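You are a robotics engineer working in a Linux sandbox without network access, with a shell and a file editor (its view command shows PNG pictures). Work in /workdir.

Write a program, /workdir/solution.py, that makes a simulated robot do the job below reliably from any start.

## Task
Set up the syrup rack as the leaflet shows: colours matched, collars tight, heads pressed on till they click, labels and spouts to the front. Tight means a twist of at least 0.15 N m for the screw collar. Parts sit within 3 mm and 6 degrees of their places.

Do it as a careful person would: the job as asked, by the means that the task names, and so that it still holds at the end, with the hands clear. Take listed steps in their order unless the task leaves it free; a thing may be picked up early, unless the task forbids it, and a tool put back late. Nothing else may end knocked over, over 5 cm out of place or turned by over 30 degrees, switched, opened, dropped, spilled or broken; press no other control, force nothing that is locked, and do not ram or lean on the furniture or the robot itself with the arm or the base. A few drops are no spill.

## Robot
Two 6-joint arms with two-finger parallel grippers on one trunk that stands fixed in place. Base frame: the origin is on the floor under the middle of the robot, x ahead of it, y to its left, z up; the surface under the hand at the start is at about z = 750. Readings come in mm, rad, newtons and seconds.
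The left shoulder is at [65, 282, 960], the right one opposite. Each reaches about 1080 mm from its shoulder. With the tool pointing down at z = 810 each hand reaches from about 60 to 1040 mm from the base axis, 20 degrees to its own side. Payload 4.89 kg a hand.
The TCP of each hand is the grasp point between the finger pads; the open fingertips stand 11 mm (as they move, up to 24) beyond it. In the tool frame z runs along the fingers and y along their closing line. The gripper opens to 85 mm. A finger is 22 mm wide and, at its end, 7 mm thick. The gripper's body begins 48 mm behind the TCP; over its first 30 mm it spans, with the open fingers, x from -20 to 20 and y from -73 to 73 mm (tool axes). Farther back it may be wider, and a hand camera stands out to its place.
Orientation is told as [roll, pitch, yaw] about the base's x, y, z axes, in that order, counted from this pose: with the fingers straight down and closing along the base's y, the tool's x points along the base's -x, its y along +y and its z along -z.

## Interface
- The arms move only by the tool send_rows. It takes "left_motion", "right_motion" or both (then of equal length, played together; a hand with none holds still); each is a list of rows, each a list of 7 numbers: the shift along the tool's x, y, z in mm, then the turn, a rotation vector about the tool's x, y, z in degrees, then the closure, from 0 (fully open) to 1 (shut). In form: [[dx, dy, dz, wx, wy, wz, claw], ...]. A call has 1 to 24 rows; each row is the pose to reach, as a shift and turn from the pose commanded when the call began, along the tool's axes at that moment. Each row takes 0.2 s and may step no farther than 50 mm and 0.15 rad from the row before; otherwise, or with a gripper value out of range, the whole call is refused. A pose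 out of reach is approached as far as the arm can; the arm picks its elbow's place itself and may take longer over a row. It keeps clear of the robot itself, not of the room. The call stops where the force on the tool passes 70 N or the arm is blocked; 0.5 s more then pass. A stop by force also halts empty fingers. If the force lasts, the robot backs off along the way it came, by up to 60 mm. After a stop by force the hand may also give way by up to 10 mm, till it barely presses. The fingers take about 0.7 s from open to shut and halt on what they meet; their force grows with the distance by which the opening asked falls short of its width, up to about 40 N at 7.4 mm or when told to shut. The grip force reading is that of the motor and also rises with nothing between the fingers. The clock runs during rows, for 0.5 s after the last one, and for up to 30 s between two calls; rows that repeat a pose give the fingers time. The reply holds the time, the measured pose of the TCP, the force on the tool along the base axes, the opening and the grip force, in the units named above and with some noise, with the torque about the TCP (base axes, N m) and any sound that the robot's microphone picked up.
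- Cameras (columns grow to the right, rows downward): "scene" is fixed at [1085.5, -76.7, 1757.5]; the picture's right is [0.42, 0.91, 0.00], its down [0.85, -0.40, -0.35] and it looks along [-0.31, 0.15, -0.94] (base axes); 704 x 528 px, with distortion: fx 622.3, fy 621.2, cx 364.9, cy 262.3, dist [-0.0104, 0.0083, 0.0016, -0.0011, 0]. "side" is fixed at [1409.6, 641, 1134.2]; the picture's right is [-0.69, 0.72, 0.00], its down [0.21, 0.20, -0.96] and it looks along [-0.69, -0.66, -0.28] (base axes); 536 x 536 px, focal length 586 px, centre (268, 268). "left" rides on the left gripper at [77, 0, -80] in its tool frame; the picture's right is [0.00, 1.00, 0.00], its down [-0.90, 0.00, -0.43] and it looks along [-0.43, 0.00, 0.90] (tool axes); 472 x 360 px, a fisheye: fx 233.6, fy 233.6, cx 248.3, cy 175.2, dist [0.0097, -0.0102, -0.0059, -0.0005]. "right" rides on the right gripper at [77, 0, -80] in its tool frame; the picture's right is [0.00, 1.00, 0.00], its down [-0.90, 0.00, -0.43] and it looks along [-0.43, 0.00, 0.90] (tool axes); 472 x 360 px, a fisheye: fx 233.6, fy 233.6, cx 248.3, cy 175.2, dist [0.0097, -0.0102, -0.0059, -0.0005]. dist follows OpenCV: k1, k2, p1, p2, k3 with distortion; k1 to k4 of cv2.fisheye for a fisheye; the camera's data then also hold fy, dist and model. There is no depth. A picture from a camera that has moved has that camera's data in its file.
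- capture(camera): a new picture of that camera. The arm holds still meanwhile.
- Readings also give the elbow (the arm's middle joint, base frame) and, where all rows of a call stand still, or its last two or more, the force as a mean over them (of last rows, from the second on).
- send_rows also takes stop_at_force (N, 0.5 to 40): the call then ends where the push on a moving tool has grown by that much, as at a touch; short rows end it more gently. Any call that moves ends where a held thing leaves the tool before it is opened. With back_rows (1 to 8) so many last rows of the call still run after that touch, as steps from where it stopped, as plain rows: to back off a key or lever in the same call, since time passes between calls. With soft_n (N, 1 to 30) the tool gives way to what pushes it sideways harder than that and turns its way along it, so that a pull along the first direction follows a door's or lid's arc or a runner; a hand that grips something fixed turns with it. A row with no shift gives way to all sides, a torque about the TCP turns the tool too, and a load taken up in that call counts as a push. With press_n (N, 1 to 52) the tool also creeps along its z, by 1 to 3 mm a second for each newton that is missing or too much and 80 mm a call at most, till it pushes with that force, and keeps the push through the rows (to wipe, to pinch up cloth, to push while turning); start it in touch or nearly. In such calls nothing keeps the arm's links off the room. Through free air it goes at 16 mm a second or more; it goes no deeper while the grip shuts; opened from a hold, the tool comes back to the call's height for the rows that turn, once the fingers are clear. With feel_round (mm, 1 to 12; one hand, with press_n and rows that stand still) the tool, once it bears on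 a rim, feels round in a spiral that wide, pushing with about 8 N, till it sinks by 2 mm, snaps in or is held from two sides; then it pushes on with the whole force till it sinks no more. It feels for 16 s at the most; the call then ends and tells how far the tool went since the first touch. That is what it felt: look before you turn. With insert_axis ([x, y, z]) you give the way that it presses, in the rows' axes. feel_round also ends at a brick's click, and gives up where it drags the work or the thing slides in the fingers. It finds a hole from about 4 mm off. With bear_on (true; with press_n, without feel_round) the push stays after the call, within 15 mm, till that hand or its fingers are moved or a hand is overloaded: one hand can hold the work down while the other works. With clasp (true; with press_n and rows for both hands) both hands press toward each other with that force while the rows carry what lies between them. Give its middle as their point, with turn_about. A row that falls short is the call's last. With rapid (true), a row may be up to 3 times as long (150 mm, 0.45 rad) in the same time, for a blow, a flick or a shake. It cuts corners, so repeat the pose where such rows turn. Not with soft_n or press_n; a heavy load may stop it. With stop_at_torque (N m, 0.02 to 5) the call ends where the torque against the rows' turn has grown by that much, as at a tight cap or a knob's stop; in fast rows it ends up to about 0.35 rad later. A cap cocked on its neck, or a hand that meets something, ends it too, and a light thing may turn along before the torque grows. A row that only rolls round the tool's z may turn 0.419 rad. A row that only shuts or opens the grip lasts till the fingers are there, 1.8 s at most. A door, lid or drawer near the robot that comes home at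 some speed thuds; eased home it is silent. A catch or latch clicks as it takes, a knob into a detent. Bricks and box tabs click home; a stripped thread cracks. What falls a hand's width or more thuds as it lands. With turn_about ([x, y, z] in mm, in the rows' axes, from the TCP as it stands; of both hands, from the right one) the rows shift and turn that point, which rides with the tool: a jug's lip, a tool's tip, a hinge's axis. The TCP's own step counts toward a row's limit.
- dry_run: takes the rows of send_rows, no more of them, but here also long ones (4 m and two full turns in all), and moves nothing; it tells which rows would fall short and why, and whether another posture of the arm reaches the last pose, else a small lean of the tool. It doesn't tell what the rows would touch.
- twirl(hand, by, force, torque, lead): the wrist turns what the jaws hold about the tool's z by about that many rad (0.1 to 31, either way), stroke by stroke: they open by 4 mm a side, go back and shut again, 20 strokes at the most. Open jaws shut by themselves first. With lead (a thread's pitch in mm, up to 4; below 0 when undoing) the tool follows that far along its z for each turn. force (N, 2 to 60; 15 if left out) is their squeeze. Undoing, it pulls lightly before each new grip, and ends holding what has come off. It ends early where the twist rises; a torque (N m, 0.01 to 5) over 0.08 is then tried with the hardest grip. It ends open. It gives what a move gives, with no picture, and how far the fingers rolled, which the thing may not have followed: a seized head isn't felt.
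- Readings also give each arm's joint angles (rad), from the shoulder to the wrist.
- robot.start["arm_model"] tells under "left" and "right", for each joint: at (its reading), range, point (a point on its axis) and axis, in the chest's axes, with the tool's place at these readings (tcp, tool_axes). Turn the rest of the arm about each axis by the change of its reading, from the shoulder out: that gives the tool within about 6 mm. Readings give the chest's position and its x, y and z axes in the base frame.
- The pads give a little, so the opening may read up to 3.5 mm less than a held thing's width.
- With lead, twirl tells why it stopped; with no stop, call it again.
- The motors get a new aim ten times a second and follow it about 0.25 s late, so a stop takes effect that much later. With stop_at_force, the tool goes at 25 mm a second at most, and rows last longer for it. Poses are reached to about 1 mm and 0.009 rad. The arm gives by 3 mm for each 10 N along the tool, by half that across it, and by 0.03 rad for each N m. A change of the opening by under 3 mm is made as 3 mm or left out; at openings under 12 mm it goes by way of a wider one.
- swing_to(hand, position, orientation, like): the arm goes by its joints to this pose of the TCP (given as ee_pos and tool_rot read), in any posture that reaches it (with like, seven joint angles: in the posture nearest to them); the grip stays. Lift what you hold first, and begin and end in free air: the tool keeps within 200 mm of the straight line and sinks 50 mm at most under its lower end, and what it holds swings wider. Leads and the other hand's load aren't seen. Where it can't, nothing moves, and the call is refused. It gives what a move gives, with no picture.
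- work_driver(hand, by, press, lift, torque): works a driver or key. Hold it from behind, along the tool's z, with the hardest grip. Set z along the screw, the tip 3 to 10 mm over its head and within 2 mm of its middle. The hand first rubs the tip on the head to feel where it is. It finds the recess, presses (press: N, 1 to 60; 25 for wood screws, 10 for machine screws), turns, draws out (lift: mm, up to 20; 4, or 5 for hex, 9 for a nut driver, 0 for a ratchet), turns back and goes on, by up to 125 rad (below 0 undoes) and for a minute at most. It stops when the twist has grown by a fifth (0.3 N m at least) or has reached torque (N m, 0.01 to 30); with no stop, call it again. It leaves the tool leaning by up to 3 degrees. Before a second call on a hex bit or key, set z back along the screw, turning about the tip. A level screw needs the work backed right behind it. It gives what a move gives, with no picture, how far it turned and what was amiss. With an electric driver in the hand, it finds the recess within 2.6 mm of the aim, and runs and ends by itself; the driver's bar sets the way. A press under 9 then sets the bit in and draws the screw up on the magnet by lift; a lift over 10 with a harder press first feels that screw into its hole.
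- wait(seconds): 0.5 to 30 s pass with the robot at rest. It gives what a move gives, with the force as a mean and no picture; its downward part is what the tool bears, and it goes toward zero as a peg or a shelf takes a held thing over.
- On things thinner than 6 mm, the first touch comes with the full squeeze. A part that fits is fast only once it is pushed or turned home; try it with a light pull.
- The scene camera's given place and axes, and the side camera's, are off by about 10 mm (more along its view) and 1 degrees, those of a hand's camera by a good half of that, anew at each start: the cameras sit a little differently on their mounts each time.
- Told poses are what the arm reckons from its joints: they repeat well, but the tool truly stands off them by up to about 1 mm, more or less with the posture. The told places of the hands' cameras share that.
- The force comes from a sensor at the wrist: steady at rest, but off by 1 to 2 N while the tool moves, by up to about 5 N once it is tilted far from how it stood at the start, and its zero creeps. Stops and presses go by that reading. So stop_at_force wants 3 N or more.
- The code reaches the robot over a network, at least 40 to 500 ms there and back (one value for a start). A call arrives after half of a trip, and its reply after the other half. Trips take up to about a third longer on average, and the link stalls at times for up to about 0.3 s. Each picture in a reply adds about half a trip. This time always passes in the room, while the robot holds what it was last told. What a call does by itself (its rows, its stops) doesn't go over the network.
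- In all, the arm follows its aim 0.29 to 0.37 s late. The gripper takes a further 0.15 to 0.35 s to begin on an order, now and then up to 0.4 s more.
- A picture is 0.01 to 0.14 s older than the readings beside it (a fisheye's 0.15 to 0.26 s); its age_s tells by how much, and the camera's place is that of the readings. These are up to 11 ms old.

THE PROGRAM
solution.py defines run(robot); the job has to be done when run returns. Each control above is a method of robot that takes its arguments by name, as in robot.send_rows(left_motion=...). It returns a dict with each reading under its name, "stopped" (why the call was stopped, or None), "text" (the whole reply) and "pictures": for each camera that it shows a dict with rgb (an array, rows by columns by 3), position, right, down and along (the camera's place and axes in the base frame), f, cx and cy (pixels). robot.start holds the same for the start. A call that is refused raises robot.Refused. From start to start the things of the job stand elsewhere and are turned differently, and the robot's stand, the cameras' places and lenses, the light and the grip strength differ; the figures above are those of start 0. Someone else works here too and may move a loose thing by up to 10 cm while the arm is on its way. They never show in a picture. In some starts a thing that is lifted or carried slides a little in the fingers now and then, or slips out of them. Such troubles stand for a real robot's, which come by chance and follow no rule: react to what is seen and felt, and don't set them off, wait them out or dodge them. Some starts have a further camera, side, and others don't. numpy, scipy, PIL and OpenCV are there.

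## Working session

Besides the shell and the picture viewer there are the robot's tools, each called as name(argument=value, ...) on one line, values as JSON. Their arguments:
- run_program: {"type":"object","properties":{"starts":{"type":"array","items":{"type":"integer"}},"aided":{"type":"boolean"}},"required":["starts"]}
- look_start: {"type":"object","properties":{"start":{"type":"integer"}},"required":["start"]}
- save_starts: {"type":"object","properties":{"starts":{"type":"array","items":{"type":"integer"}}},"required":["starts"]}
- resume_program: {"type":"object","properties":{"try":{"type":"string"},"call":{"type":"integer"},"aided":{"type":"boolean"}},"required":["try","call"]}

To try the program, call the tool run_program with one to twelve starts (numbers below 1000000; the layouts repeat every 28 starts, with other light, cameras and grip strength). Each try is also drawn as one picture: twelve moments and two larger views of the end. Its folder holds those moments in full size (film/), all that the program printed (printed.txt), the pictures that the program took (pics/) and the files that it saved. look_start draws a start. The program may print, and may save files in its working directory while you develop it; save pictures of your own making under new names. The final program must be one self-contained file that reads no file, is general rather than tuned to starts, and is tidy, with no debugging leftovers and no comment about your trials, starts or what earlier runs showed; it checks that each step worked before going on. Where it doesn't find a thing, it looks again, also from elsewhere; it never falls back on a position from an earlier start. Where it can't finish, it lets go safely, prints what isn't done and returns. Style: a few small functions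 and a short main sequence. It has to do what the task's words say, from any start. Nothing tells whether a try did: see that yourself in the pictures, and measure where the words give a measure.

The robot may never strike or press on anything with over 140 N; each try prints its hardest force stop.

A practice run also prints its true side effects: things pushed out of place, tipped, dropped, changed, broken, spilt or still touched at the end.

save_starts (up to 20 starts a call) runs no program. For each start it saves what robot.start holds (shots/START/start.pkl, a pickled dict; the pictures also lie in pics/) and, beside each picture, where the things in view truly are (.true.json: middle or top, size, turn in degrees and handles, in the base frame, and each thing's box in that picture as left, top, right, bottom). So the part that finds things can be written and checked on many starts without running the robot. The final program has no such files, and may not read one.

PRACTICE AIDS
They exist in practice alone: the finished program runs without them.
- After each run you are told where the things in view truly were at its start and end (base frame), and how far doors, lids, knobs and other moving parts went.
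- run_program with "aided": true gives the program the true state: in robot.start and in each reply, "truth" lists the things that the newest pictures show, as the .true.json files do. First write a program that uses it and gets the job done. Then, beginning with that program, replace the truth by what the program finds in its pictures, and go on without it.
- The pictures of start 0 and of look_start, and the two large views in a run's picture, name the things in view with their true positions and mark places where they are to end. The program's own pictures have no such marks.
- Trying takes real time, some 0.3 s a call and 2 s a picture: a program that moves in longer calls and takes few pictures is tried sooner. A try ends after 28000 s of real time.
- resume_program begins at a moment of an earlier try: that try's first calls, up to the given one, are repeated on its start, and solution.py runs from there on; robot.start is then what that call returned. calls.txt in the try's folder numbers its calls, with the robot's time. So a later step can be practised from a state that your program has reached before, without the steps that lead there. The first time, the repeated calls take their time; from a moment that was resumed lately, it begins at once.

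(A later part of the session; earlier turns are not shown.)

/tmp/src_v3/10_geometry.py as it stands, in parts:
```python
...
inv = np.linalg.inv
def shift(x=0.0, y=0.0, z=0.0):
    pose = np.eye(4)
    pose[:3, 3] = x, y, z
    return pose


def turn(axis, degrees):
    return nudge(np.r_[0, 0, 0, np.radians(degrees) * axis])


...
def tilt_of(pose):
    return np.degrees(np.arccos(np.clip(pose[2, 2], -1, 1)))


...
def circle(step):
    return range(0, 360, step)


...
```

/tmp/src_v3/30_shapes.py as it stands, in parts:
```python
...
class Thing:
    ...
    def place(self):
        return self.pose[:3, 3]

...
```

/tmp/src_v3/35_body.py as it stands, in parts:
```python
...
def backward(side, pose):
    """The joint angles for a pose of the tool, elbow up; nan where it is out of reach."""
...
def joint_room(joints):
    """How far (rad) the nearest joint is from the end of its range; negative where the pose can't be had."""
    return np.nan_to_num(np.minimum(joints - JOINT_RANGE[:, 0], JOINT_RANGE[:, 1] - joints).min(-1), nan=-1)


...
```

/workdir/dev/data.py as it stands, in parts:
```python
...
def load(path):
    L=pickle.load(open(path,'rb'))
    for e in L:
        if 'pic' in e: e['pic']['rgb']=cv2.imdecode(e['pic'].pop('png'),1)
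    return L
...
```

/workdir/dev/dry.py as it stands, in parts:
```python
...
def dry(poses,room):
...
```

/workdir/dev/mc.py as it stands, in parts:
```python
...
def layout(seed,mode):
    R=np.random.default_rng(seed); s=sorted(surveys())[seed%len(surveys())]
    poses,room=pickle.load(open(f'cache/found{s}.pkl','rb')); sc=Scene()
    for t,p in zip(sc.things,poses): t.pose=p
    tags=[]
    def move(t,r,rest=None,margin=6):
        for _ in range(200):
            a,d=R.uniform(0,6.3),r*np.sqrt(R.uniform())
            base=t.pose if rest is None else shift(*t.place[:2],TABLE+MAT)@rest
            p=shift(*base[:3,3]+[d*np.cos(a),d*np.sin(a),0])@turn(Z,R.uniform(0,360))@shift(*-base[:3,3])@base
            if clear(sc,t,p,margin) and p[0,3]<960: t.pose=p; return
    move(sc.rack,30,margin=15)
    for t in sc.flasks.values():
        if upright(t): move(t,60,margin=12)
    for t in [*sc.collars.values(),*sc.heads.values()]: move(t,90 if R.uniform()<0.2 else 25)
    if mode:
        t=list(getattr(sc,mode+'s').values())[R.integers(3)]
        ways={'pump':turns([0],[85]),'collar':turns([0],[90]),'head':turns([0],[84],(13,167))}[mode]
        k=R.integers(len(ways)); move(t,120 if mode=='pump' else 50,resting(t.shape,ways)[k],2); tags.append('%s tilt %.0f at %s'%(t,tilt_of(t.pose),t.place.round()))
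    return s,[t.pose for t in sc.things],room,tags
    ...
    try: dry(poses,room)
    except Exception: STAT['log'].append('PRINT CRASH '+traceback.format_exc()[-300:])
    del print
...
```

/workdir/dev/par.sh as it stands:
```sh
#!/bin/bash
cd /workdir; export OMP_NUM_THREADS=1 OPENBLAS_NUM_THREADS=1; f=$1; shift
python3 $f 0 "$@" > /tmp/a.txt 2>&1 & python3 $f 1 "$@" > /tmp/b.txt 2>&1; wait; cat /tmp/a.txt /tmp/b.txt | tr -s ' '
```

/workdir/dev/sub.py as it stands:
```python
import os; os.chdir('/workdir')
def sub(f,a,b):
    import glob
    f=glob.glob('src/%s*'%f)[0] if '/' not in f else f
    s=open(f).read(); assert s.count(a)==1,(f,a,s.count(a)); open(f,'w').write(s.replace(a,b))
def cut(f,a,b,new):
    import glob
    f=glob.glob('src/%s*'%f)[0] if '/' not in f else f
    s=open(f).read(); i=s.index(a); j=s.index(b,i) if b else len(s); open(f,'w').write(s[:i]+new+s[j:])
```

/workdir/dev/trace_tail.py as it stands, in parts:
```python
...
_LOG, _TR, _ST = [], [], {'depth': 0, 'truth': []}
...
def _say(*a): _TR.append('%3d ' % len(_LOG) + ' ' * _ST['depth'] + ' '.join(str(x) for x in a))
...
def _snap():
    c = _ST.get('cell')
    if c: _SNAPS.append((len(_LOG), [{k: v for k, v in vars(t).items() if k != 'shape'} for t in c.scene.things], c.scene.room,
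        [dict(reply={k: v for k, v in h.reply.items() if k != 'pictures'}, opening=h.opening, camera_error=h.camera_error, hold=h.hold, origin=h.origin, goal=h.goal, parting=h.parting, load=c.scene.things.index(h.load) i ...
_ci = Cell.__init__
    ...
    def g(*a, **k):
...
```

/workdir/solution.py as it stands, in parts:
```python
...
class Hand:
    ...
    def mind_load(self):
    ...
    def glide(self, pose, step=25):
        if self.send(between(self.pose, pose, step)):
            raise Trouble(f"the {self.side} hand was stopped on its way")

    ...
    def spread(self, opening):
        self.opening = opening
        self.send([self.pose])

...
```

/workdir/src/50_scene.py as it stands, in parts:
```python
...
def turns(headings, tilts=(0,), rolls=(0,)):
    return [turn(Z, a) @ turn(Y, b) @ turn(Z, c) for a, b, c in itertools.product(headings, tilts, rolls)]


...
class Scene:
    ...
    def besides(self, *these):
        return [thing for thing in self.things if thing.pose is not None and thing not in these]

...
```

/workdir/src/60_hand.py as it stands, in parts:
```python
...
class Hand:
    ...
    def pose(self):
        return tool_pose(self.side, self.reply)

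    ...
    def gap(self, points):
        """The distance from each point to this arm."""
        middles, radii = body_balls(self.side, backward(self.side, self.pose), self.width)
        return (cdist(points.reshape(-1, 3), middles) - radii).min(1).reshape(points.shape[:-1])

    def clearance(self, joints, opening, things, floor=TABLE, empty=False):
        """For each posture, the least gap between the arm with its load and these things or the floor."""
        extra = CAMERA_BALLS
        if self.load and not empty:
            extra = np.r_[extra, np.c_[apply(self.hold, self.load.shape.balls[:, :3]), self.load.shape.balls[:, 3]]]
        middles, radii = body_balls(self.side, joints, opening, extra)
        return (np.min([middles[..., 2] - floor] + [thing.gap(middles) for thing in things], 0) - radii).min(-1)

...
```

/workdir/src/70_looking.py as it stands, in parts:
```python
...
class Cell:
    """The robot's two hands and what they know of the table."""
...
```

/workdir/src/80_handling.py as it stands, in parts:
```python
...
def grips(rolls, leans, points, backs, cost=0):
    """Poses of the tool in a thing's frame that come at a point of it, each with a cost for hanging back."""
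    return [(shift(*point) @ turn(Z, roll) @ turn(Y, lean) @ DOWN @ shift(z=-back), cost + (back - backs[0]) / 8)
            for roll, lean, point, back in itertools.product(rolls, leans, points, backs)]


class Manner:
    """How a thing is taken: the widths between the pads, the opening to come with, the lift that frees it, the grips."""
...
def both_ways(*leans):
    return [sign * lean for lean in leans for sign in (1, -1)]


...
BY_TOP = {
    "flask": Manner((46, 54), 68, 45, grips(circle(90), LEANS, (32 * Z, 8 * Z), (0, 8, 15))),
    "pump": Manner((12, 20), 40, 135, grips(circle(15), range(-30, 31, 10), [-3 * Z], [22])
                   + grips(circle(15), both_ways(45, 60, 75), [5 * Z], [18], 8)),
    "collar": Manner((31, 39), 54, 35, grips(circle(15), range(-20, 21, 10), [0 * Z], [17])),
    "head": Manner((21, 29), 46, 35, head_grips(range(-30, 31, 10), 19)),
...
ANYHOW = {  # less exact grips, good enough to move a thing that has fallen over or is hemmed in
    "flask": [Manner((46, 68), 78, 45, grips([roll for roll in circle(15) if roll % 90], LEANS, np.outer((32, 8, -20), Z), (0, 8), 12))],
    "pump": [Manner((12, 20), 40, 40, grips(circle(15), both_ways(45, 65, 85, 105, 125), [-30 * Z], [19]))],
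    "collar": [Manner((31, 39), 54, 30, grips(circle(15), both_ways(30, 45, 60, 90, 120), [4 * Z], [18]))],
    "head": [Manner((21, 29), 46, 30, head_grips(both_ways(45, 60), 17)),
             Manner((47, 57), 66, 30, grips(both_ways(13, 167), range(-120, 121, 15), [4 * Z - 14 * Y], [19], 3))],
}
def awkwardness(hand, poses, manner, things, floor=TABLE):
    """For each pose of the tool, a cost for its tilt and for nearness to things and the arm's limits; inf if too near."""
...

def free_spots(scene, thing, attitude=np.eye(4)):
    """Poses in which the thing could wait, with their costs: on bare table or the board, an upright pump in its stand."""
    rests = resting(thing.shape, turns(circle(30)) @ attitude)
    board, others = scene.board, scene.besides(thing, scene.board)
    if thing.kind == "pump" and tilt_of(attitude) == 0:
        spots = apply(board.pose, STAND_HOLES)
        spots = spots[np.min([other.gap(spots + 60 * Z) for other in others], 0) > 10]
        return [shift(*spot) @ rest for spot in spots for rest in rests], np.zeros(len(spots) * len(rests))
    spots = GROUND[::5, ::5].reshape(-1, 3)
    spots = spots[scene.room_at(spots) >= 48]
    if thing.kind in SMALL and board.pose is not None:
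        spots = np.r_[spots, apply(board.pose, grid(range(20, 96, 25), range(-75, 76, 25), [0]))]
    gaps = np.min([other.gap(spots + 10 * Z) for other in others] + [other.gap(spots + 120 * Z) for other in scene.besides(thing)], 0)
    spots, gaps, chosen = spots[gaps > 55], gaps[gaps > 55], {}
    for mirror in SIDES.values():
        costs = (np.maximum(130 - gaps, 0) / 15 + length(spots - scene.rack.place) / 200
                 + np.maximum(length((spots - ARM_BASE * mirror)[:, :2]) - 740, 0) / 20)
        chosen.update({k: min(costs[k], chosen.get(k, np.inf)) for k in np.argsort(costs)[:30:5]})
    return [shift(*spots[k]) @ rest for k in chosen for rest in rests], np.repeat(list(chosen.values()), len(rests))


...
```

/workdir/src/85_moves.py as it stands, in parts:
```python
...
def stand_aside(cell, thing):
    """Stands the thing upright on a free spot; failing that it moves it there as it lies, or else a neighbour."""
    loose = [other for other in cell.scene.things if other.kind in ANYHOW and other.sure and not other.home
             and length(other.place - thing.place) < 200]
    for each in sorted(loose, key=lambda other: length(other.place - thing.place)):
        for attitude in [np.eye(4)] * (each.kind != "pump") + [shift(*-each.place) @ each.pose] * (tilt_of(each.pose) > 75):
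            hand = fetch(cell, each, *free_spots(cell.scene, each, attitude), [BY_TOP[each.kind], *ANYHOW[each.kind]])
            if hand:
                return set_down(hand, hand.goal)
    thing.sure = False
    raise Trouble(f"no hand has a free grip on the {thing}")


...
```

```bash
cd /workdir && cat > /tmp/e.py <<'E'
exec(open('/workdir/dev/sub.py').read())
sub('85','''        for attitude in [np.eye(4)] * (each.kind != "pump") + [shift(*-each.place) @ each.pose] * (tilt_of(each.pose) > 75):
''','''        for attitude in (np.eye(4), shift(*-each.place) @ each.pose)[:2 if tilt_of(each.pose) > 75 else 1]:
''')
sub('dev/mc.py',"traceback.format_exc()[-300:]","traceback.format_exc()[-100:].replace('\\n',' ')")
E
python3 /tmp/e.py; cat > dev/mcf.sh <<'E'
#!/bin/bash
sed -e 's/PRINT //g; s/ | Not done.*/ FAIL/; s/no hand has a free grip on/NOGRIP/; s/| the [a-z ]* has to be taken anew//g; s/ tilt [0-9]* at//; s/\([lr]\):\(.\)[a-z]*_[a-z]*/\1\2/g' | cut -c1-150
E
chmod +x dev/mcf.sh; (for m in head collar pump; do dev/par.sh dev/mc.py 200 216 $m; done) > /tmp/mc1.txt 2>&1; dev/mcf.sh < /tmp/mc1.txt | head -50
```

```text
200 | 0 | 9s | green head [828. 222. 768.] | lc 30>30 | NOGRIP the green head FAIL
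202 | 2 | 8s | green head [751. 397. 768.] | lg 24>60 ANY 
204 | 4 | 7s | orange head [749. 59. 768.] | lc 10>10 | ro 6>90 ANY LYING  | ro 24>60 ANY
206 | 6 | 9s | orange head [695. 45. 768.] | lc 10>10  | NOGRIP the orange head FAIL
208 | 8 | 14s | green head [713. 301. 768.] | NOGRIP the orange head | no hand has a free grip on the green head FAIL
210 | 10 | 10s | orange head [882. 273. 768.]  | lo 9>75 ANY 
212 | 12 | 8s | green head [746. 286. 768.] | lc 10>10 | lo 10>10 | lg 21>105 ANY LYING  | lg 24>60 ANY
214 | 14 | 12s | cream head [672. 405. 768.] | lc 24>60 ANY  | lo 10>10 | lg 10>10
201 | 1 | 9s | orange head [720. 190. 768.] | lo 36>120 ANY LYING  | lo 24>60 ANY | lg 30>30 
203 | 3 | 11s | orange head [811. 60. 768.] | lc 10>10 | lo 6>90 ANY LYING  | lo 9>75 ANY
205 | 5 | 8s | green head [738. 231. 768.] | lc 30>30 | lg 24>60 ANY 
207 | 7 | 8s | green head [734. 421. 768.] | lc 10>10 | NOGRIP the green head FAIL
209 | 9 | 6s | cream head [717. 335. 768.] | lc 9>75 ANY  | lo 20>20
211 | 11 | 9s | orange head [745. 107. 768.] | lo 9>75 ANY LYING  | lo 24>60 ANY | lg 10>10
213 | 13 | 7s | green head [727. 242. 768.] | lc 30>30 | lo 20>20 | lg 24>60 ANY  | lg 10>10
215 | 15 | 8s | cream head [682. 319. 768.] | lc 39>45 ANY  | lo 20>20 | lg 10>10
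200 | 0 | 10s | collar [891. 179. 773.] | l:collar 0>90 ANY LYING  | l:collar 45>45 ANY
202 | 2 | 8s | collar [820. 318. 773.] | l:collar 45>45 ANY 
204 | 4 | 8s | collar [798. -9. 773.] | r:collar 0>90 ANY LYING  | r:collar 30>60 ANY
206 | 6 | 8s | collar [786. 182. 773.] | l:collar 45>45 ANY 
208 | 8 | 8s | collar [792. 238. 773.] | l:collar 45>45 ANY 
210 | 10 | 11s | collar [934. 260. 773.]  | l:collar 0>90 ANY LYING  | l:collar 45>45 ANY
212 | 12 | 7s | collar [799. 331. 773.] | l:collar 33>60 ANY 
214 | 14 | 12s | collar [746. 435. 773.] | l:collar 45>45 ANY 
201 | 1 | 8s | collar [774. 373. 773.] | l:collar 45>45 ANY  
203 | 3 | 11s | collar [952. 270. 773.] | l:collar 30>60 ANY 
205 | 5 | 9s | collar [843. 120. 773.] | l:collar 0>90 ANY LYING  | l:collar 30>60 ANY
207 | 7 | 10s | collar [831. 318. 773.]  | l:collar 30>60 ANY | r:collar 10>10 
209 | 9 | 7s | collar [817. 282. 773.] | l:collar 15>90 ANY LYING  | r:collar 33>60 ANY
211 | 11 | 10s | collar [814. 142. 773.] | l:collar 0>90 ANY LYING  | l:collar 45>45 ANY
213 | 13 | 7s | collar [786. 156. 773.] | l:collar 30>60 ANY 
215 | 15 | 10s | collar [793. 229. 773.] | l:collar 0>90 ANY LYING  FAIL
200 | 0 | 9s | green pump [782. 113. 770.] | lc 10>10 | lg 25>60 
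202 | 2 | 12s | green pump [557. 326. 770.]  | NOGRIP the green pump FAIL
204 | 4 | 6s | orange pump [617. 134. 770.] | lo 40>45
206 | 6 | 23s | orange pump [609. 126. 770.]  FAIL
208 | 8 | 10s | green pump [623. 198. 770.] | rg 0>85 ANY LYING  | rg 55>30
210 | 10 | 12s | orange pump [813. 480. 770.]  | lo 20>105 ANY LYING  | lo 25>60
212 | 12 | 8s | green pump [716. 154. 770.] | lg 0>85 ANY LYING  | lg 55>30
214 | 14 | 11s | cream pump [560. 354. 770.] | lc 18>75
201 | 1 | 7s | orange pump [545. 358. 770.] | lo 55>30 
203 | 3 | 11s | orange pump [771. 195. 770.] | lc 10>10  | lo 0>85 ANY LYING | lo 55>30
205 | 5 | 7s | green pump [702. 99. 770.] | rc 10>10 | lg 29>60
207 | 7 | 18s | green pump [749. 320. 770.]  FAIL
209 | 9 | 25s | cream pump [645. 291. 770.]  FAIL
211 | 11 | 9s | orange pump [664. 214. 770.] | lo 20>105 ANY LYING  | lo 55>30
213 | 13 | 20s | green pump [669. 289. 770.]  FAIL
215 | 15 | 28s | cream pump [586. 231. 770.]  FAIL
```

```bash
cd /workdir && cat > /tmp/a.py <<'E'
import sys; sys.argv=['x']
exec(open('/workdir/dev/mc.py').read())
_sa=stand_aside
class Stop(Exception): pass
def stand_aside(cell,th):
    if th.kind!=mode: return _sa(cell,th)
    sc=cell.scene; rel=inv(sc.board.pose)@th.pose
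    builtins.print(seed,th,'rel',rel[:3,3].round(),'top dir',rel[:2,2].round(1),'near',[(str(o),round(float(o.gap(th.place[None])[0]))) for o in sc.besides(th) if o.gap(th.place[None])[0]<60])
    for hand in cell.hands[1:]:
        out=[]
        for m in [BY_TOP[mode],*ANYHOW[mode]]:
            a=awkwardness(hand,th.pose@m.grips,m,sc.besides(th)); o=[int(np.isfinite(a).sum())]
            for att in (np.eye(4),shift(*-th.place)@th.pose):
                goals,_=free_spots(sc,th,att); ok=np.isfinite(a)
                o.append(int(np.isfinite(np.min([awkwardness(hand,g@m.grips[ok],m,sc.besides(th)) for g in goals],0)).sum()) if len(goals) and ok.any() else 0)
            out.append(o)
        builtins.print('   ',hand.side,out,'free',int(np.isfinite(awkwardness(hand,th.pose@m.grips,m,[])).sum()))
    raise Stop
for mode,seeds in (('head',(200,206,208,207)),('collar',(215,)),('pump',(202,206,207,209,213,215))):
  for seed in seeds:
    s,poses,room,tags=layout(seed,mode)
    print=lambda *a:0
    try: dry(poses,room)
    except Stop: pass
E
python3 /tmp/a.py 2>&1 | sed 's/np.float64//g' | cut -c1-200
```

```text
200 green head rel [ -1. -38.  12.] top dir [ 1.  -0.1] near [('board', 12)]
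    left [[0, 0, 0], [0, 0, 0], [0, 0, 0]] free 4
206 orange head rel [ -36. -115.   12.] top dir [0. 1.] near [('board', 12)]
    left [[0, 0, 0], [0, 0, 0], [0, 0, 0]] free 13
208 orange head rel [ -6. -79.  12.] top dir [-0. -0.] near [('board', 12), ('rack', 49), ('green head', 12)]
    left [[0, 0, 0], [0, 0, 0], [0, 0, 0]] free 28
207 green head rel [-47.  61.  12.] top dir [-0.5 -0.9] near [('board', 12)]
    left [[0, 0, 0], [0, 0, 0], [0, 0, 0]] free 13
215 collar rel [ 63. -30.  17.] top dir [1.  0.3] near [('board', 17)]
    left [[0, 0, 0], [10, 0, 10]] free 21
202 green pump rel [-173.  -34.   14.] top dir [-0.7 -0.7] near [('leaflet', 32), ('board', 50)]
    left [[0, 0, 0], [0, 0, 0]] free 33
206 orange pump rel [-122.  -34.   14.] top dir [0. 1.] near [('board', 14), ('green pump', 50)]
    left [[0, 0, 0], [0, 0, 0]] free 34
207 green pump rel [-31. -39.  14.] top dir [0.2 1. ] near [('board', 14), ('green head', 59), ('orange head', 41), ('cream head', 37)]
    left [[0, 0, 0], [0, 0, 0]] free 34
209 cream pump rel [-85. -21.  14.] top dir [ 0.7 -0.7] near [('board', 14), ('green pump', 49), ('orange head', 51)]
    left [[0, 0, 0], [0, 0, 0]] free 34
213 green pump rel [-60.  28.  14.] top dir [-0.5 -0.9] near [('board', 14), ('cream head', 44)]
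    left [[0, 0, 0], [0, 0, 0]] free 34
215 cream pump rel [-145.  -28.   14.] top dir [1.  0.3] near [('leaflet', 57), ('board', 24)]
    left [[0, 0, 0], [1, 0, 0]] free 31
```

```bash
cd /workdir && grep -l "slipped" runs/*/printed.txt | while read f; do d=$(dirname $f); echo "== $d"; grep -h -B3 "PRINT.*slipped" $d/trace.txt 2>/dev/null | grep -E '\*' | cut -c1-190; done
```

```text
== runs/015_start75
301  * send_rows {} [815.7, 132.6, 972.7] F [0.5, -0.2, 0.0] T [0.03, 0.03, 0.03] w 0.0 {'stopped': 'stopped in row 8 (left hand): the held thing left the tool; the commanded pose is now the
475  * send_rows {} [737.2, 167.4, 978.0] F [-0.2, 0.4, -0.2] T [-0.05, -0.03, 0.02] w 0.0 {'stopped': 'stopped in row 9 (left hand): the held thing left the tool; the commanded pose is now 
627  * send_rows {} [799.5, 135.5, 998.3] F [0.1, 0.1, 0.0] T [-0.02, -0.02, 0.0] w 0.0 {'stopped': 'stopped in row 19 (left hand): the held thing left the tool; the commanded pose is now th
== runs/015_start78
321  * send_rows {} [856.8, 329.7, 986.9] F [-0.1, -0.9, -1.0] T [0.12, 0.01, 0.03] w 0.0 {'stopped': 'stopped in row 9 (left hand): the held thing left the tool; the commanded pose is now t
== runs/016_start82
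 88  * send_rows {} [803.4, 23.5, 809.8] F [0.3, -0.6, 0.1] T [0.1, 0.02, 0.01] w 0.0 {'stopped': 'stopped in row 5 (right hand): the held thing left the tool; the commanded pose is now the 
232   * send_rows {} [868.3, 331.1, 966.8] F [0.6, 0.1, 0.3] T [-0.01, 0.09, 0.0] w 0.0 {'stopped': 'stopped in row 6 (left hand): the held thing left the tool; the commanded pose is now the
367   * send_rows {} [784.2, 187.9, 938.7] F [0.4, 0.6, 0.1] T [-0.09, 0.07, 0.01] w 0.0 {'stopped': 'stopped in row 5 (left hand): the held thing left the tool; the commanded pose is now th
== runs/017_start89
 69  * send_rows {} [629.0, -342.7, 901.8] F [-0.3, -0.2, 0.4] T [0.03, -0.05, -0.01] w 39.3 {'stopped': 'stopped in row 6 (right hand): the held thing left the tool; the commanded pose is n
== runs/017_start90
 89  * send_rows {} [624.2, -393.3, 901.6] F [-0.9, 1.2, 0.0] T [-0.16, -0.1, -0.02] w 39.4 {'stopped': 'stopped in row 5 (right hand): the held thing left the tool; the commanded pose is no
```

```bash
cd /workdir && for r in 015_start75 015_start78 016_start82; do echo == $r; grep -E "PRINT|MOVED|adopt .*(collar|head|pump)" runs/$r/trace.txt | awk '$1>60' | cut -c1-190 | head -16; done
```

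```text
== 015_start75
101  !! MOVED vanilla flask [ 808. -230.  825.] -> [ 808. -230.  866.] yaw 87.0 86.0 tilt 0 0 in tool [ 0.3  0.6 32. ] [ 0.2  0.7 35.9]
141  !! MOVED mint flask [ 596. -490.  864.] -> [ 705. -374. 1027.] yaw 32.0 132.0 tilt 0 1 in tool [-0.7 -0.5 32.5] [-1.1 -0.  38.2]
147 PRINT there is no pocket under the green flask
301  !! MOVED screw collar0 [816. 188. 801.] -> [815. 181. 766.] yaw 90.0 96.0 tilt 0 0 in tool [ 0.9 -0.3 17. ] [ 21.6  43.  206.8]
301 PRINT the collar slipped out of the fingers
324  !! MOVED screw collar0 [769. -54. 906.] -> [769. -55. 896.] yaw 45.0 42.0 tilt 0 0 in tool [ 1.5 -0.3 16.9] [ 0.6 -0.7 26.9]
330  !! MOVED screw collar0 [769. -55. 896.] -> [770. -55. 892.] yaw 42.0 -159.0 tilt 0 0 in tool [ 1.1 -2.3 17.6] [-0.4  0.6 17.1]
455 PRINT the orange flask is not where it was
462  !! MOVED orange pump head [746. 185. 777.] -> [747. 183. 767.] yaw 89.0 76.0 tilt 0 19 in tool [12.   6.6 19.8] [11.9  8.9 29.9]
465 PRINT the orange head has shifted
475  !! MOVED orange pump head [748. 181. 802.] -> [844. 286. 765.] yaw 76.0 126.0 tilt 18 76 in tool [10.1  6.3 20.8] [158.6 -17.5 213. ]
475 PRINT the orange head slipped out of the fingers
488 PRINT the orange head has shifted
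495  !! MOVED orange pump head [844. 286. 765.] -> [850. 284. 766.] yaw 126.0 74.0 tilt 76 90 in tool [ 8.6 -5.8 25.3] [ 8.4  0.5 24.3]
610 PRINT the orange head does not go into its place
624  !! MOVED orange pump head [849. 284. 765.] -> [854. 283. 764.] yaw 51.0 49.0 tilt 94 91 in tool [ 7.8 -4.7 25.6] [10.  -0.1 26.8]
== 015_start78
246  !! MOVED screw collar2 [780.  -8. 906.] -> [781.  -6. 896.] yaw -171.0 -168.0 tilt 1 0 in tool [ 1.9  0.1 16.7] [ 0.1  1.1 26.7]
274  !! MOVED screw collar1 [759.  61. 906.] -> [759.  62. 896.] yaw -171.0 -174.0 tilt 1 0 in tool [-0.7  0.3 16.3] [-0.1 -0.4 26.6]
302  !! MOVED screw collar0 [737. 130. 906.] -> [737. 132. 896.] yaw -163.0 -158.0 tilt 0 0 in tool [-0.8 -0.7 17.1] [ 0.8 -2.  27.1]
321  !! MOVED cream pump head [856. 455. 804.] -> [906. 355. 768.] yaw 128.0 -57.0 tilt 0 180 in tool [14.3  3.  21.4] [ 51.2  18.1 219.2]
321  !! MOVED green pump head [844. 360. 768.] -> [844. 356. 768.] yaw 90.0 73.0 tilt 0 0 in tool [-67.8  52.3  57.3] [  9.1 -27.4 218.9]
321 PRINT the cream head slipped out of the fingers
346 PRINT no hand has a free grip on the cream head
346 PRINT no hand has a free grip on the cream head
346 PRINT no hand has a free grip on the cream head
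346 PRINT no hand has a free grip on the cream head
346 PRINT no hand has a free grip on the cream head
346 PRINT no hand has a free grip on the cream head
346 PRINT Not done: gave up
== 016_start82
 88 PRINT the rack slipped out of the fingers
138  !! MOVED vanilla flask [752. -74. 851.] -> [749. -74. 827.] yaw 76.0 76.0 tilt 0 0 in tool [ 1.4 -0.4 31.6] [-2.1 -0.2 55.7]
232   !! MOVED screw collar2 [866. 331. 801.] -> [866. 331. 766.] yaw 90.0 77.0 tilt 0 0 in tool [-2.   1.  16.8] [ -2.4   0.1 200.8]
232 PRINT the collar slipped out of the fingers
243  adopt  collar (868.0 330.6 766.0 h0.6 t0.0)  ->  (868.0 330.6 766.0 h-0.8 t0.0)   err[ 2.  -0.4  0. ] true h77.0 t0
270   !! MOVED screw collar2 [751. -77. 908.] -> [752. -74. 908.] yaw -160.0 -86.0 tilt 17 16 in tool [-2.5 -2.7  7.7] [ 2.  -0.6  9.2]
277   !! MOVED screw collar2 [752. -74. 908.] -> [750. -74. 892.] yaw -86.0 -123.0 tilt 16 0 in tool [-1.2 -1.2  8.1] [ 0.8 -0.4 22.2]
301   !! MOVED screw collar1 [767.  -5. 908.] -> [767.  -4. 892.] yaw 171.0 87.0 tilt 9 0 in tool [0.6 1.5 8.4] [ 1.1 -0.3 18.8]
319   !! MOVED screw collar0 [786.  63. 906.] -> [785.  65. 896.] yaw -175.0 -173.0 tilt 1 0 in tool [ 1.4  0.9 17.6] [-0.7  1.7 27.6]
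325   !! MOVED screw collar0 [785.  65. 896.] -> [785.  65. 892.] yaw -173.0 -11.0 tilt 0 0 in tool [-0.5  2.4 20. ] [-0.  -0.8 19.8]
367   !! MOVED orange pump head [797. 187. 803.] -> [800. 188. 767.] yaw 91.0 95.0 tilt 0 25 in tool [10.4  6.6 22.2] [ 14.3   7.5 171.7]
367 PRINT the orange head slipped out of the fingers
376  adopt  orange head (788.6 185.4 770.6 h94.7 t25.6)  ->  (788.6 185.4 770.6 h94.7 t25.6)   err[ 1.4 -0.4 -1.7] true h95.0 t25
```

```bash
cd /workdir && cat > /tmp/a.py <<'E'
import sys; sys.argv=['x']
exec(open('/workdir/dev/mc.py').read())
s,poses,room,tags=layout(200,'head'); c=Cell(types.SimpleNamespace(start={})); sc=c.scene
for t,p in zip(sc.things,poses): t.pose=p
th=sc.heads['green']; m=ANYHOW['head'][1]; P=th.pose@m.grips; h=c.hands[1]
J=backward('left',P); J2=backward('left',P@shift(z=-75))
for k,(p,j,j2) in enumerate(zip(P,J,J2)):
    if p[2,2]<-0.4 and abs(p[2,1])<0.1: print(k,p[:3,2].round(1),'cam',p[:2,0].round(1),j.round(1),joint_room(j).round(2),joint_room(j2).round(2), h.clearance(j[None],66,[sc.board]).round(1) if joint_room(j)>0 else '')
s=pickle.load(open('shots/0/start.pkl','rb')); print(s['arm_model']['left']['range'])
E
python3 /tmp/a.py 2>&1 | cut -c1-200
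```

```text
10 [-0.8  0.1 -0.6] cam [ 0.6 -0.1] [0.1 nan nan nan 1.6 3.1] -1.0 -1.0 
11 [-0.6  0.1 -0.8] cam [ 0.8 -0.1] [0.1 nan nan nan 1.6 3.1] -1.0 -1.0 
12 [-0.4  0.1 -0.9] cam [ 0.9 -0.1] [0.1 1.3 0.3 1.2 1.6 3.1] -0.13 -1.0 
13 [-0.2  0.  -1. ] cam [ 1.  -0.1] [0.1 1.  0.9 1.8 1.6 3.1] -0.12 -0.12 
14 [ 0.1 -0.  -1. ] cam [ 1.  -0.1] [0.1 0.9 1.3 2.3 1.6 3.1] -0.12 -0.12 
15 [ 0.4 -0.  -0.9] cam [ 0.9 -0.1] [0.1 0.8 1.5 2.7 1.5 3.1] -0.12 -0.11 
16 [ 0.6 -0.1 -0.8] cam [ 0.8 -0.1] [0.  0.9 1.7 3.2 1.5 3.1] -0.12 -0.11 
51 [ 0.6 -0.1 -0.8] cam [-0.8  0.1] [ 0.   0.9  1.7  3.2  1.5 -0.1] 0.99 0.89 [-42.3]
52 [ 0.4 -0.  -0.9] cam [-0.9  0.1] [ 0.1  0.8  1.5  2.7  1.5 -0.1] 1.01 1.12 [-20.3]
53 [ 0.1 -0.  -1. ] cam [-1.   0.1] [ 0.1  0.9  1.3  2.3  1.6 -0.1] 0.96 1.07 [-16.2]
54 [-0.2  0.  -1. ] cam [-1.   0.1] [ 0.1  1.   0.9  1.8  1.6 -0.1] 0.76 0.63 [-14.8]
55 [-0.4  0.1 -0.9] cam [-0.9  0.1] [ 0.1  1.3  0.3  1.2  1.6 -0.1] 0.18 -1.0 [7.]
56 [-0.6  0.1 -0.8] cam [-0.8  0.1] [ 0.1  nan  nan  nan  1.6 -0. ] -1.0 -1.0 
57 [-0.8  0.1 -0.6] cam [-0.6  0.1] [ 0.1  nan  nan  nan  1.6 -0. ] -1.0 -1.0 
[[-2.96706, 2.96706], [-1.65806, 1.95477], [0.0, 0.0], [0.03491, 2.86234], [-1.15192, 4.76475], [-2.96706, 2.96706], [-3.05433, 3.05433]]
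```

```bash
cd /workdir && cat > /tmp/e.py <<'E'
exec(open('/workdir/dev/sub.py').read())
sub('85','''        for attitude in (np.eye(4), shift(*-each.place) @ each.pose)[:2 if tilt_of(each.pose) > 75 else 1]:
''','''        for attitude in attitudes(each):
''')
sub('80','def free_spots(','''def attitudes(thing):
    """How the thing may be set aside: upright, or on its side if it has fallen over."""
    leans = (90, -90) if tilt_of(thing.pose) > 135 else (0,) if tilt_of(thing.pose) > 65 else ()
    return [np.eye(4)] + [shift(*-thing.place) @ thing.pose @ turn(Y, lean) for lean in leans]


def free_spots(''')
sub('80','''range(-120, 121, 15), [4 * Z - 14 * Y], [19], 3))],''','''range(-120, 121, 15), [4 * Z - 14 * Y], [19], 3)),
             Manner((14, 22), 38, 30, grips(circle(15), both_ways(105, 120, 135, 150, 165), [-8 * Z], [21]))],''')
sub('dev/mc.py',"turns([0],[84],(13,167))","turns([0],[84],(13,167))+turns([0],[180])")
sub('dev/mc.py',"120 if mode=='pump' else 50","140")
E
python3 /tmp/e.py; cat dev/build.py; dev/par.sh dev/mc.py 200 240 head > /tmp/mc1.txt 2>&1; sed 's/tilt 180 at/UP/' /tmp/mc1.txt | dev/mcf.sh | head -50
```

```text
import glob,sys
src=''.join(open(f).read() for f in sorted(glob.glob('/workdir/src/*.py')))
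if 'final' not in sys.argv:
    src+='\n_LOUD="%s"\n_QUIET="%s"\n'%tuple(open('/workdir/dev/traced.txt').read().strip().split('\n'))+open('/workdir/dev/trace_tail.py').read()
open('/workdir/solution.py','w').write(src); compile(src,'solution.py','exec'); print(src.count('\n'),'lines')
200 | 0 | 8s | green head [801. 188. 768.] | lc 30>30 | NOGRIP the green head FAIL
202 | 2 | 5s | green head [769. 481. 768.] | lg 39>45 ANY 
204 | 4 | 22s | orange head UP [729. -16. 768.] | lc 10>10  | NOGRIP the orange head FAIL
206 | 6 | 9s | orange head [668. -34. 768.] | lc 10>10  | NOGRIP the orange head FAIL
208 | 8 | 6s | green head UP [788. 306. 768.] | lo 10>10 | lg 15>165 ANY LYING  | lg 20>75 ANY
210 | 10 | 8s | orange head [932. 310. 768.]  | lo 9>75 ANY 
212 | 12 | 6s | green head [799. 222. 768.] | lc 10>10 | lo 10>10 | lg 9>75 ANY 
214 | 14 | 9s | cream head [609. 439. 768.] | lc 39>45 ANY  | lo 10>10 | lg 10>10
216 | 16 | 17s | orange head UP [792. 282. 768.] | lc 10>10 | lg 10>10  FAIL
218 | 20 | 6s | cream head UP [706. 219. 768.] | lc 45>135 ANY LYING  | lc 20>75 ANY | lc 10>10
220 | 22 | 9s | cream head [887. 467. 768.] | lc 9>75 ANY  | lo 20>20
222 | 25 | 9s | cream head [724. 248. 768.] | lg 10>10  | lc 21>105 ANY LYING | lc 24>60 ANY
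224 | 27 | 8s | cream head UP [687. 271. 768.]  | lc 75>105 ANY LYING | rc 20>75 ANY
226 | 1 | 6s | cream head [849. 346. 768.] | lc 24>60 ANY  | lg 10>10
228 | 3 | 8s | cream head [798. 293. 768.] | lc 9>75 ANY  | lc 10>10 | lg 10>10
230 | 5 | 10s | orange head UP [665. 137. 768.] | lc 20>20 | lg 15>15 ANY  | lo 75>105 ANY LYING | gap -2 | lo 20>75 ANY
232 | 7 | 14s | orange head UP [741. 333. 768.] | lc 20>20  | NOGRIP the orange head | lg 10>10 FAIL
234 | 9 | 6s | green head UP [834. 337. 768.] | lg 15>165 ANY LYING  | lg 20>75 ANY
236 | 11 | 7s | cream head [765. 332. 768.] | lc 9>75 ANY  | lc 10>10 | lg 20>20
238 | 13 | 5s | green head [774. 309. 768.] | lc 10>10 | lo 10>10 | lg 6>90 ANY LYING  | lg 9>75 ANY
201 | 1 | 6s | orange head [777. 324. 768.] | lo 24>60 ANY  | lg 30>30 
203 | 3 | 20s | orange head UP [868. 32. 768.] | lc 10>10  | NOGRIP the orange head FAIL
205 | 5 | 6s | green head [761. 228. 768.] | lc 30>30 | lg 24>60 ANY 
207 | 7 | 7s | green head UP [812. 429. 768.] | lc 10>10 | lg 15>165 ANY LYING  | lg 15>105 ANY LYING | lg 20>75 ANY
209 | 9 | 4s | cream head [722. 346. 768.] | lc 24>60 ANY  | lo 20>20
211 | 11 | 6s | orange head UP [750. 261. 768.] | lo 30>150 ANY LYING  | lo 20>75 ANY | lg 10>10
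213 | 13 | 6s | green head [695. 166. 768.] | lc 30>30 | lg 54>30 ANY | gap -5  | lg 10>10
215 | 15 | 6s | cream head [600. 307. 768.] | lc 24>60 ANY  | lo 20>20 | lg 10>10
217 | 19 | 5s | green head UP [689. 381. 768.] | lg 45>135 ANY LYING  | lg 20>75 ANY
219 | 21 | 8s | orange head UP [767. 221. 768.] | lc 10>10 | lo 60>120 ANY LYING  | lo 15>105 ANY LYING | lo 20>75 ANY | lg 20>20
221 | 23 | 11s | cream head UP [902. 308. 768.] | lc 15>165 ANY LYING  | lc 15>105 ANY LYING | lc 20>75 ANY | lc 10>10 | lo 45>45 ANY | gap 1  | lg 10
223 | 26 | 10s | green head [760. 178. 768.] | NOGRIP the green head FAIL
225 | 0 | 8s | orange head [820. 303. 768.] | lc 30>30 | lo 6>90 ANY LYING  | lo 24>60 ANY
227 | 2 | 8s | green head [695. 390. 768.] | lg 39>45 ANY 
229 | 4 | 6s | green head [728. 112. 768.] | lg 24>60 ANY 
231 | 6 | 6s | orange head [806. 68. 768.] | ro 24>60 ANY 
233 | 8 | 8s | orange head UP [814. 253. 768.] | lo 15>165 ANY LYING  | lo 15>105 ANY LYING | ro 20>75 ANY | lg 10>10
235 | 10 | 8s | orange head [864. 255. 768.] | lc 20>20  | lo 9>75 ANY  | lg 20>20
237 | 12 | 8s | green head [640. 367. 768.] | lc 10>10 | NOGRIP the green head FAIL
239 | 14 | 12s | cream head UP [710. 338. 768.] | lg 30>30  | lc 45>135 ANY LYING | lc 20>75 ANY | rg 10>10
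```

```bash
cd /workdir && cat > dev/stage_tail.py <<'E'

# ================= development only: staged drops
_DONE = set(); _fetch = fetch
def fetch(cell, thing, goals, costs, manners):
    hand = _fetch(cell, thing, goals, costs, manners)
    R = _ST.setdefault('rng', np.random.default_rng(int(abs(cell.scene.rack.place.sum()) * 1000)))
    if hand and thing.kind in _STAGE and id(thing) not in _DONE:
        _DONE.add(id(thing))
        if R.uniform() < _STAGE[thing.kind]:
            _say('STAGED drop of', thing)
            up = 30 if thing.kind == 'pump' else R.uniform(30, 90)
            hand.glide(shift(z=up) @ hand.pose)
            a = R.uniform(0, 6.3)
            hand.glide(shift(40 * (thing.kind == 'pump') + 10) @ hand.pose @ turn(np.array([np.cos(a), np.sin(a), 0]), R.uniform(10, 25)))
            load, hand.load = hand.load, None
            hand.spread(hand.parting + 10); hand.spread(0); hand.load = load; hand.mind_load()
    return hand
E
cat > dev/build.py <<'E'
import glob,sys
src=''.join(open(f).read() for f in sorted(glob.glob('/workdir/src/*.py')))
if 'final' not in sys.argv:
    src+='\n_LOUD="%s"\n_QUIET="%s"\n'%tuple(open('/workdir/dev/traced.txt').read().strip().split('\n'))+open('/workdir/dev/trace_tail.py').read()
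    if len(sys.argv)>1: src+='\n_STAGE=dict(%s)\n'%sys.argv[1]+open('/workdir/dev/stage_tail.py').read()
open('/workdir/solution.py','w').write(src); compile(src,'solution.py','exec'); print(src.count('\n'),'lines')
E
sed -i 's/parting=h.parting,/parting=h.parting, manner=None,/' dev/trace_tail.py; python3 dev/build.py head=1,collar=0.3,pump=0.1; dev/par.sh dev/dry.py 19 23 12 14 | cut -c1-200
```

```text
1731 lines
19 | 5s | rows | 2124 | rack | 0.0 | r:green_flask 10>90 ANY | l:green_head 20>20
12 | 8s | rows | 2388 | rack | 0.0 | r:cream_flask 45>45 | r:green_flask 46>45
23 | 11s | rows | 2429 | rack | 36.0 | r:cream_flask 21>75 ANY | r:orange_flask 33>45 | r:rack 0>0
14 | 10s | rows | 2451 | rack | 0.0 | r:cream_flask 32>45 | l:orange_flask 6>30 | r:green_flask 47>45
```

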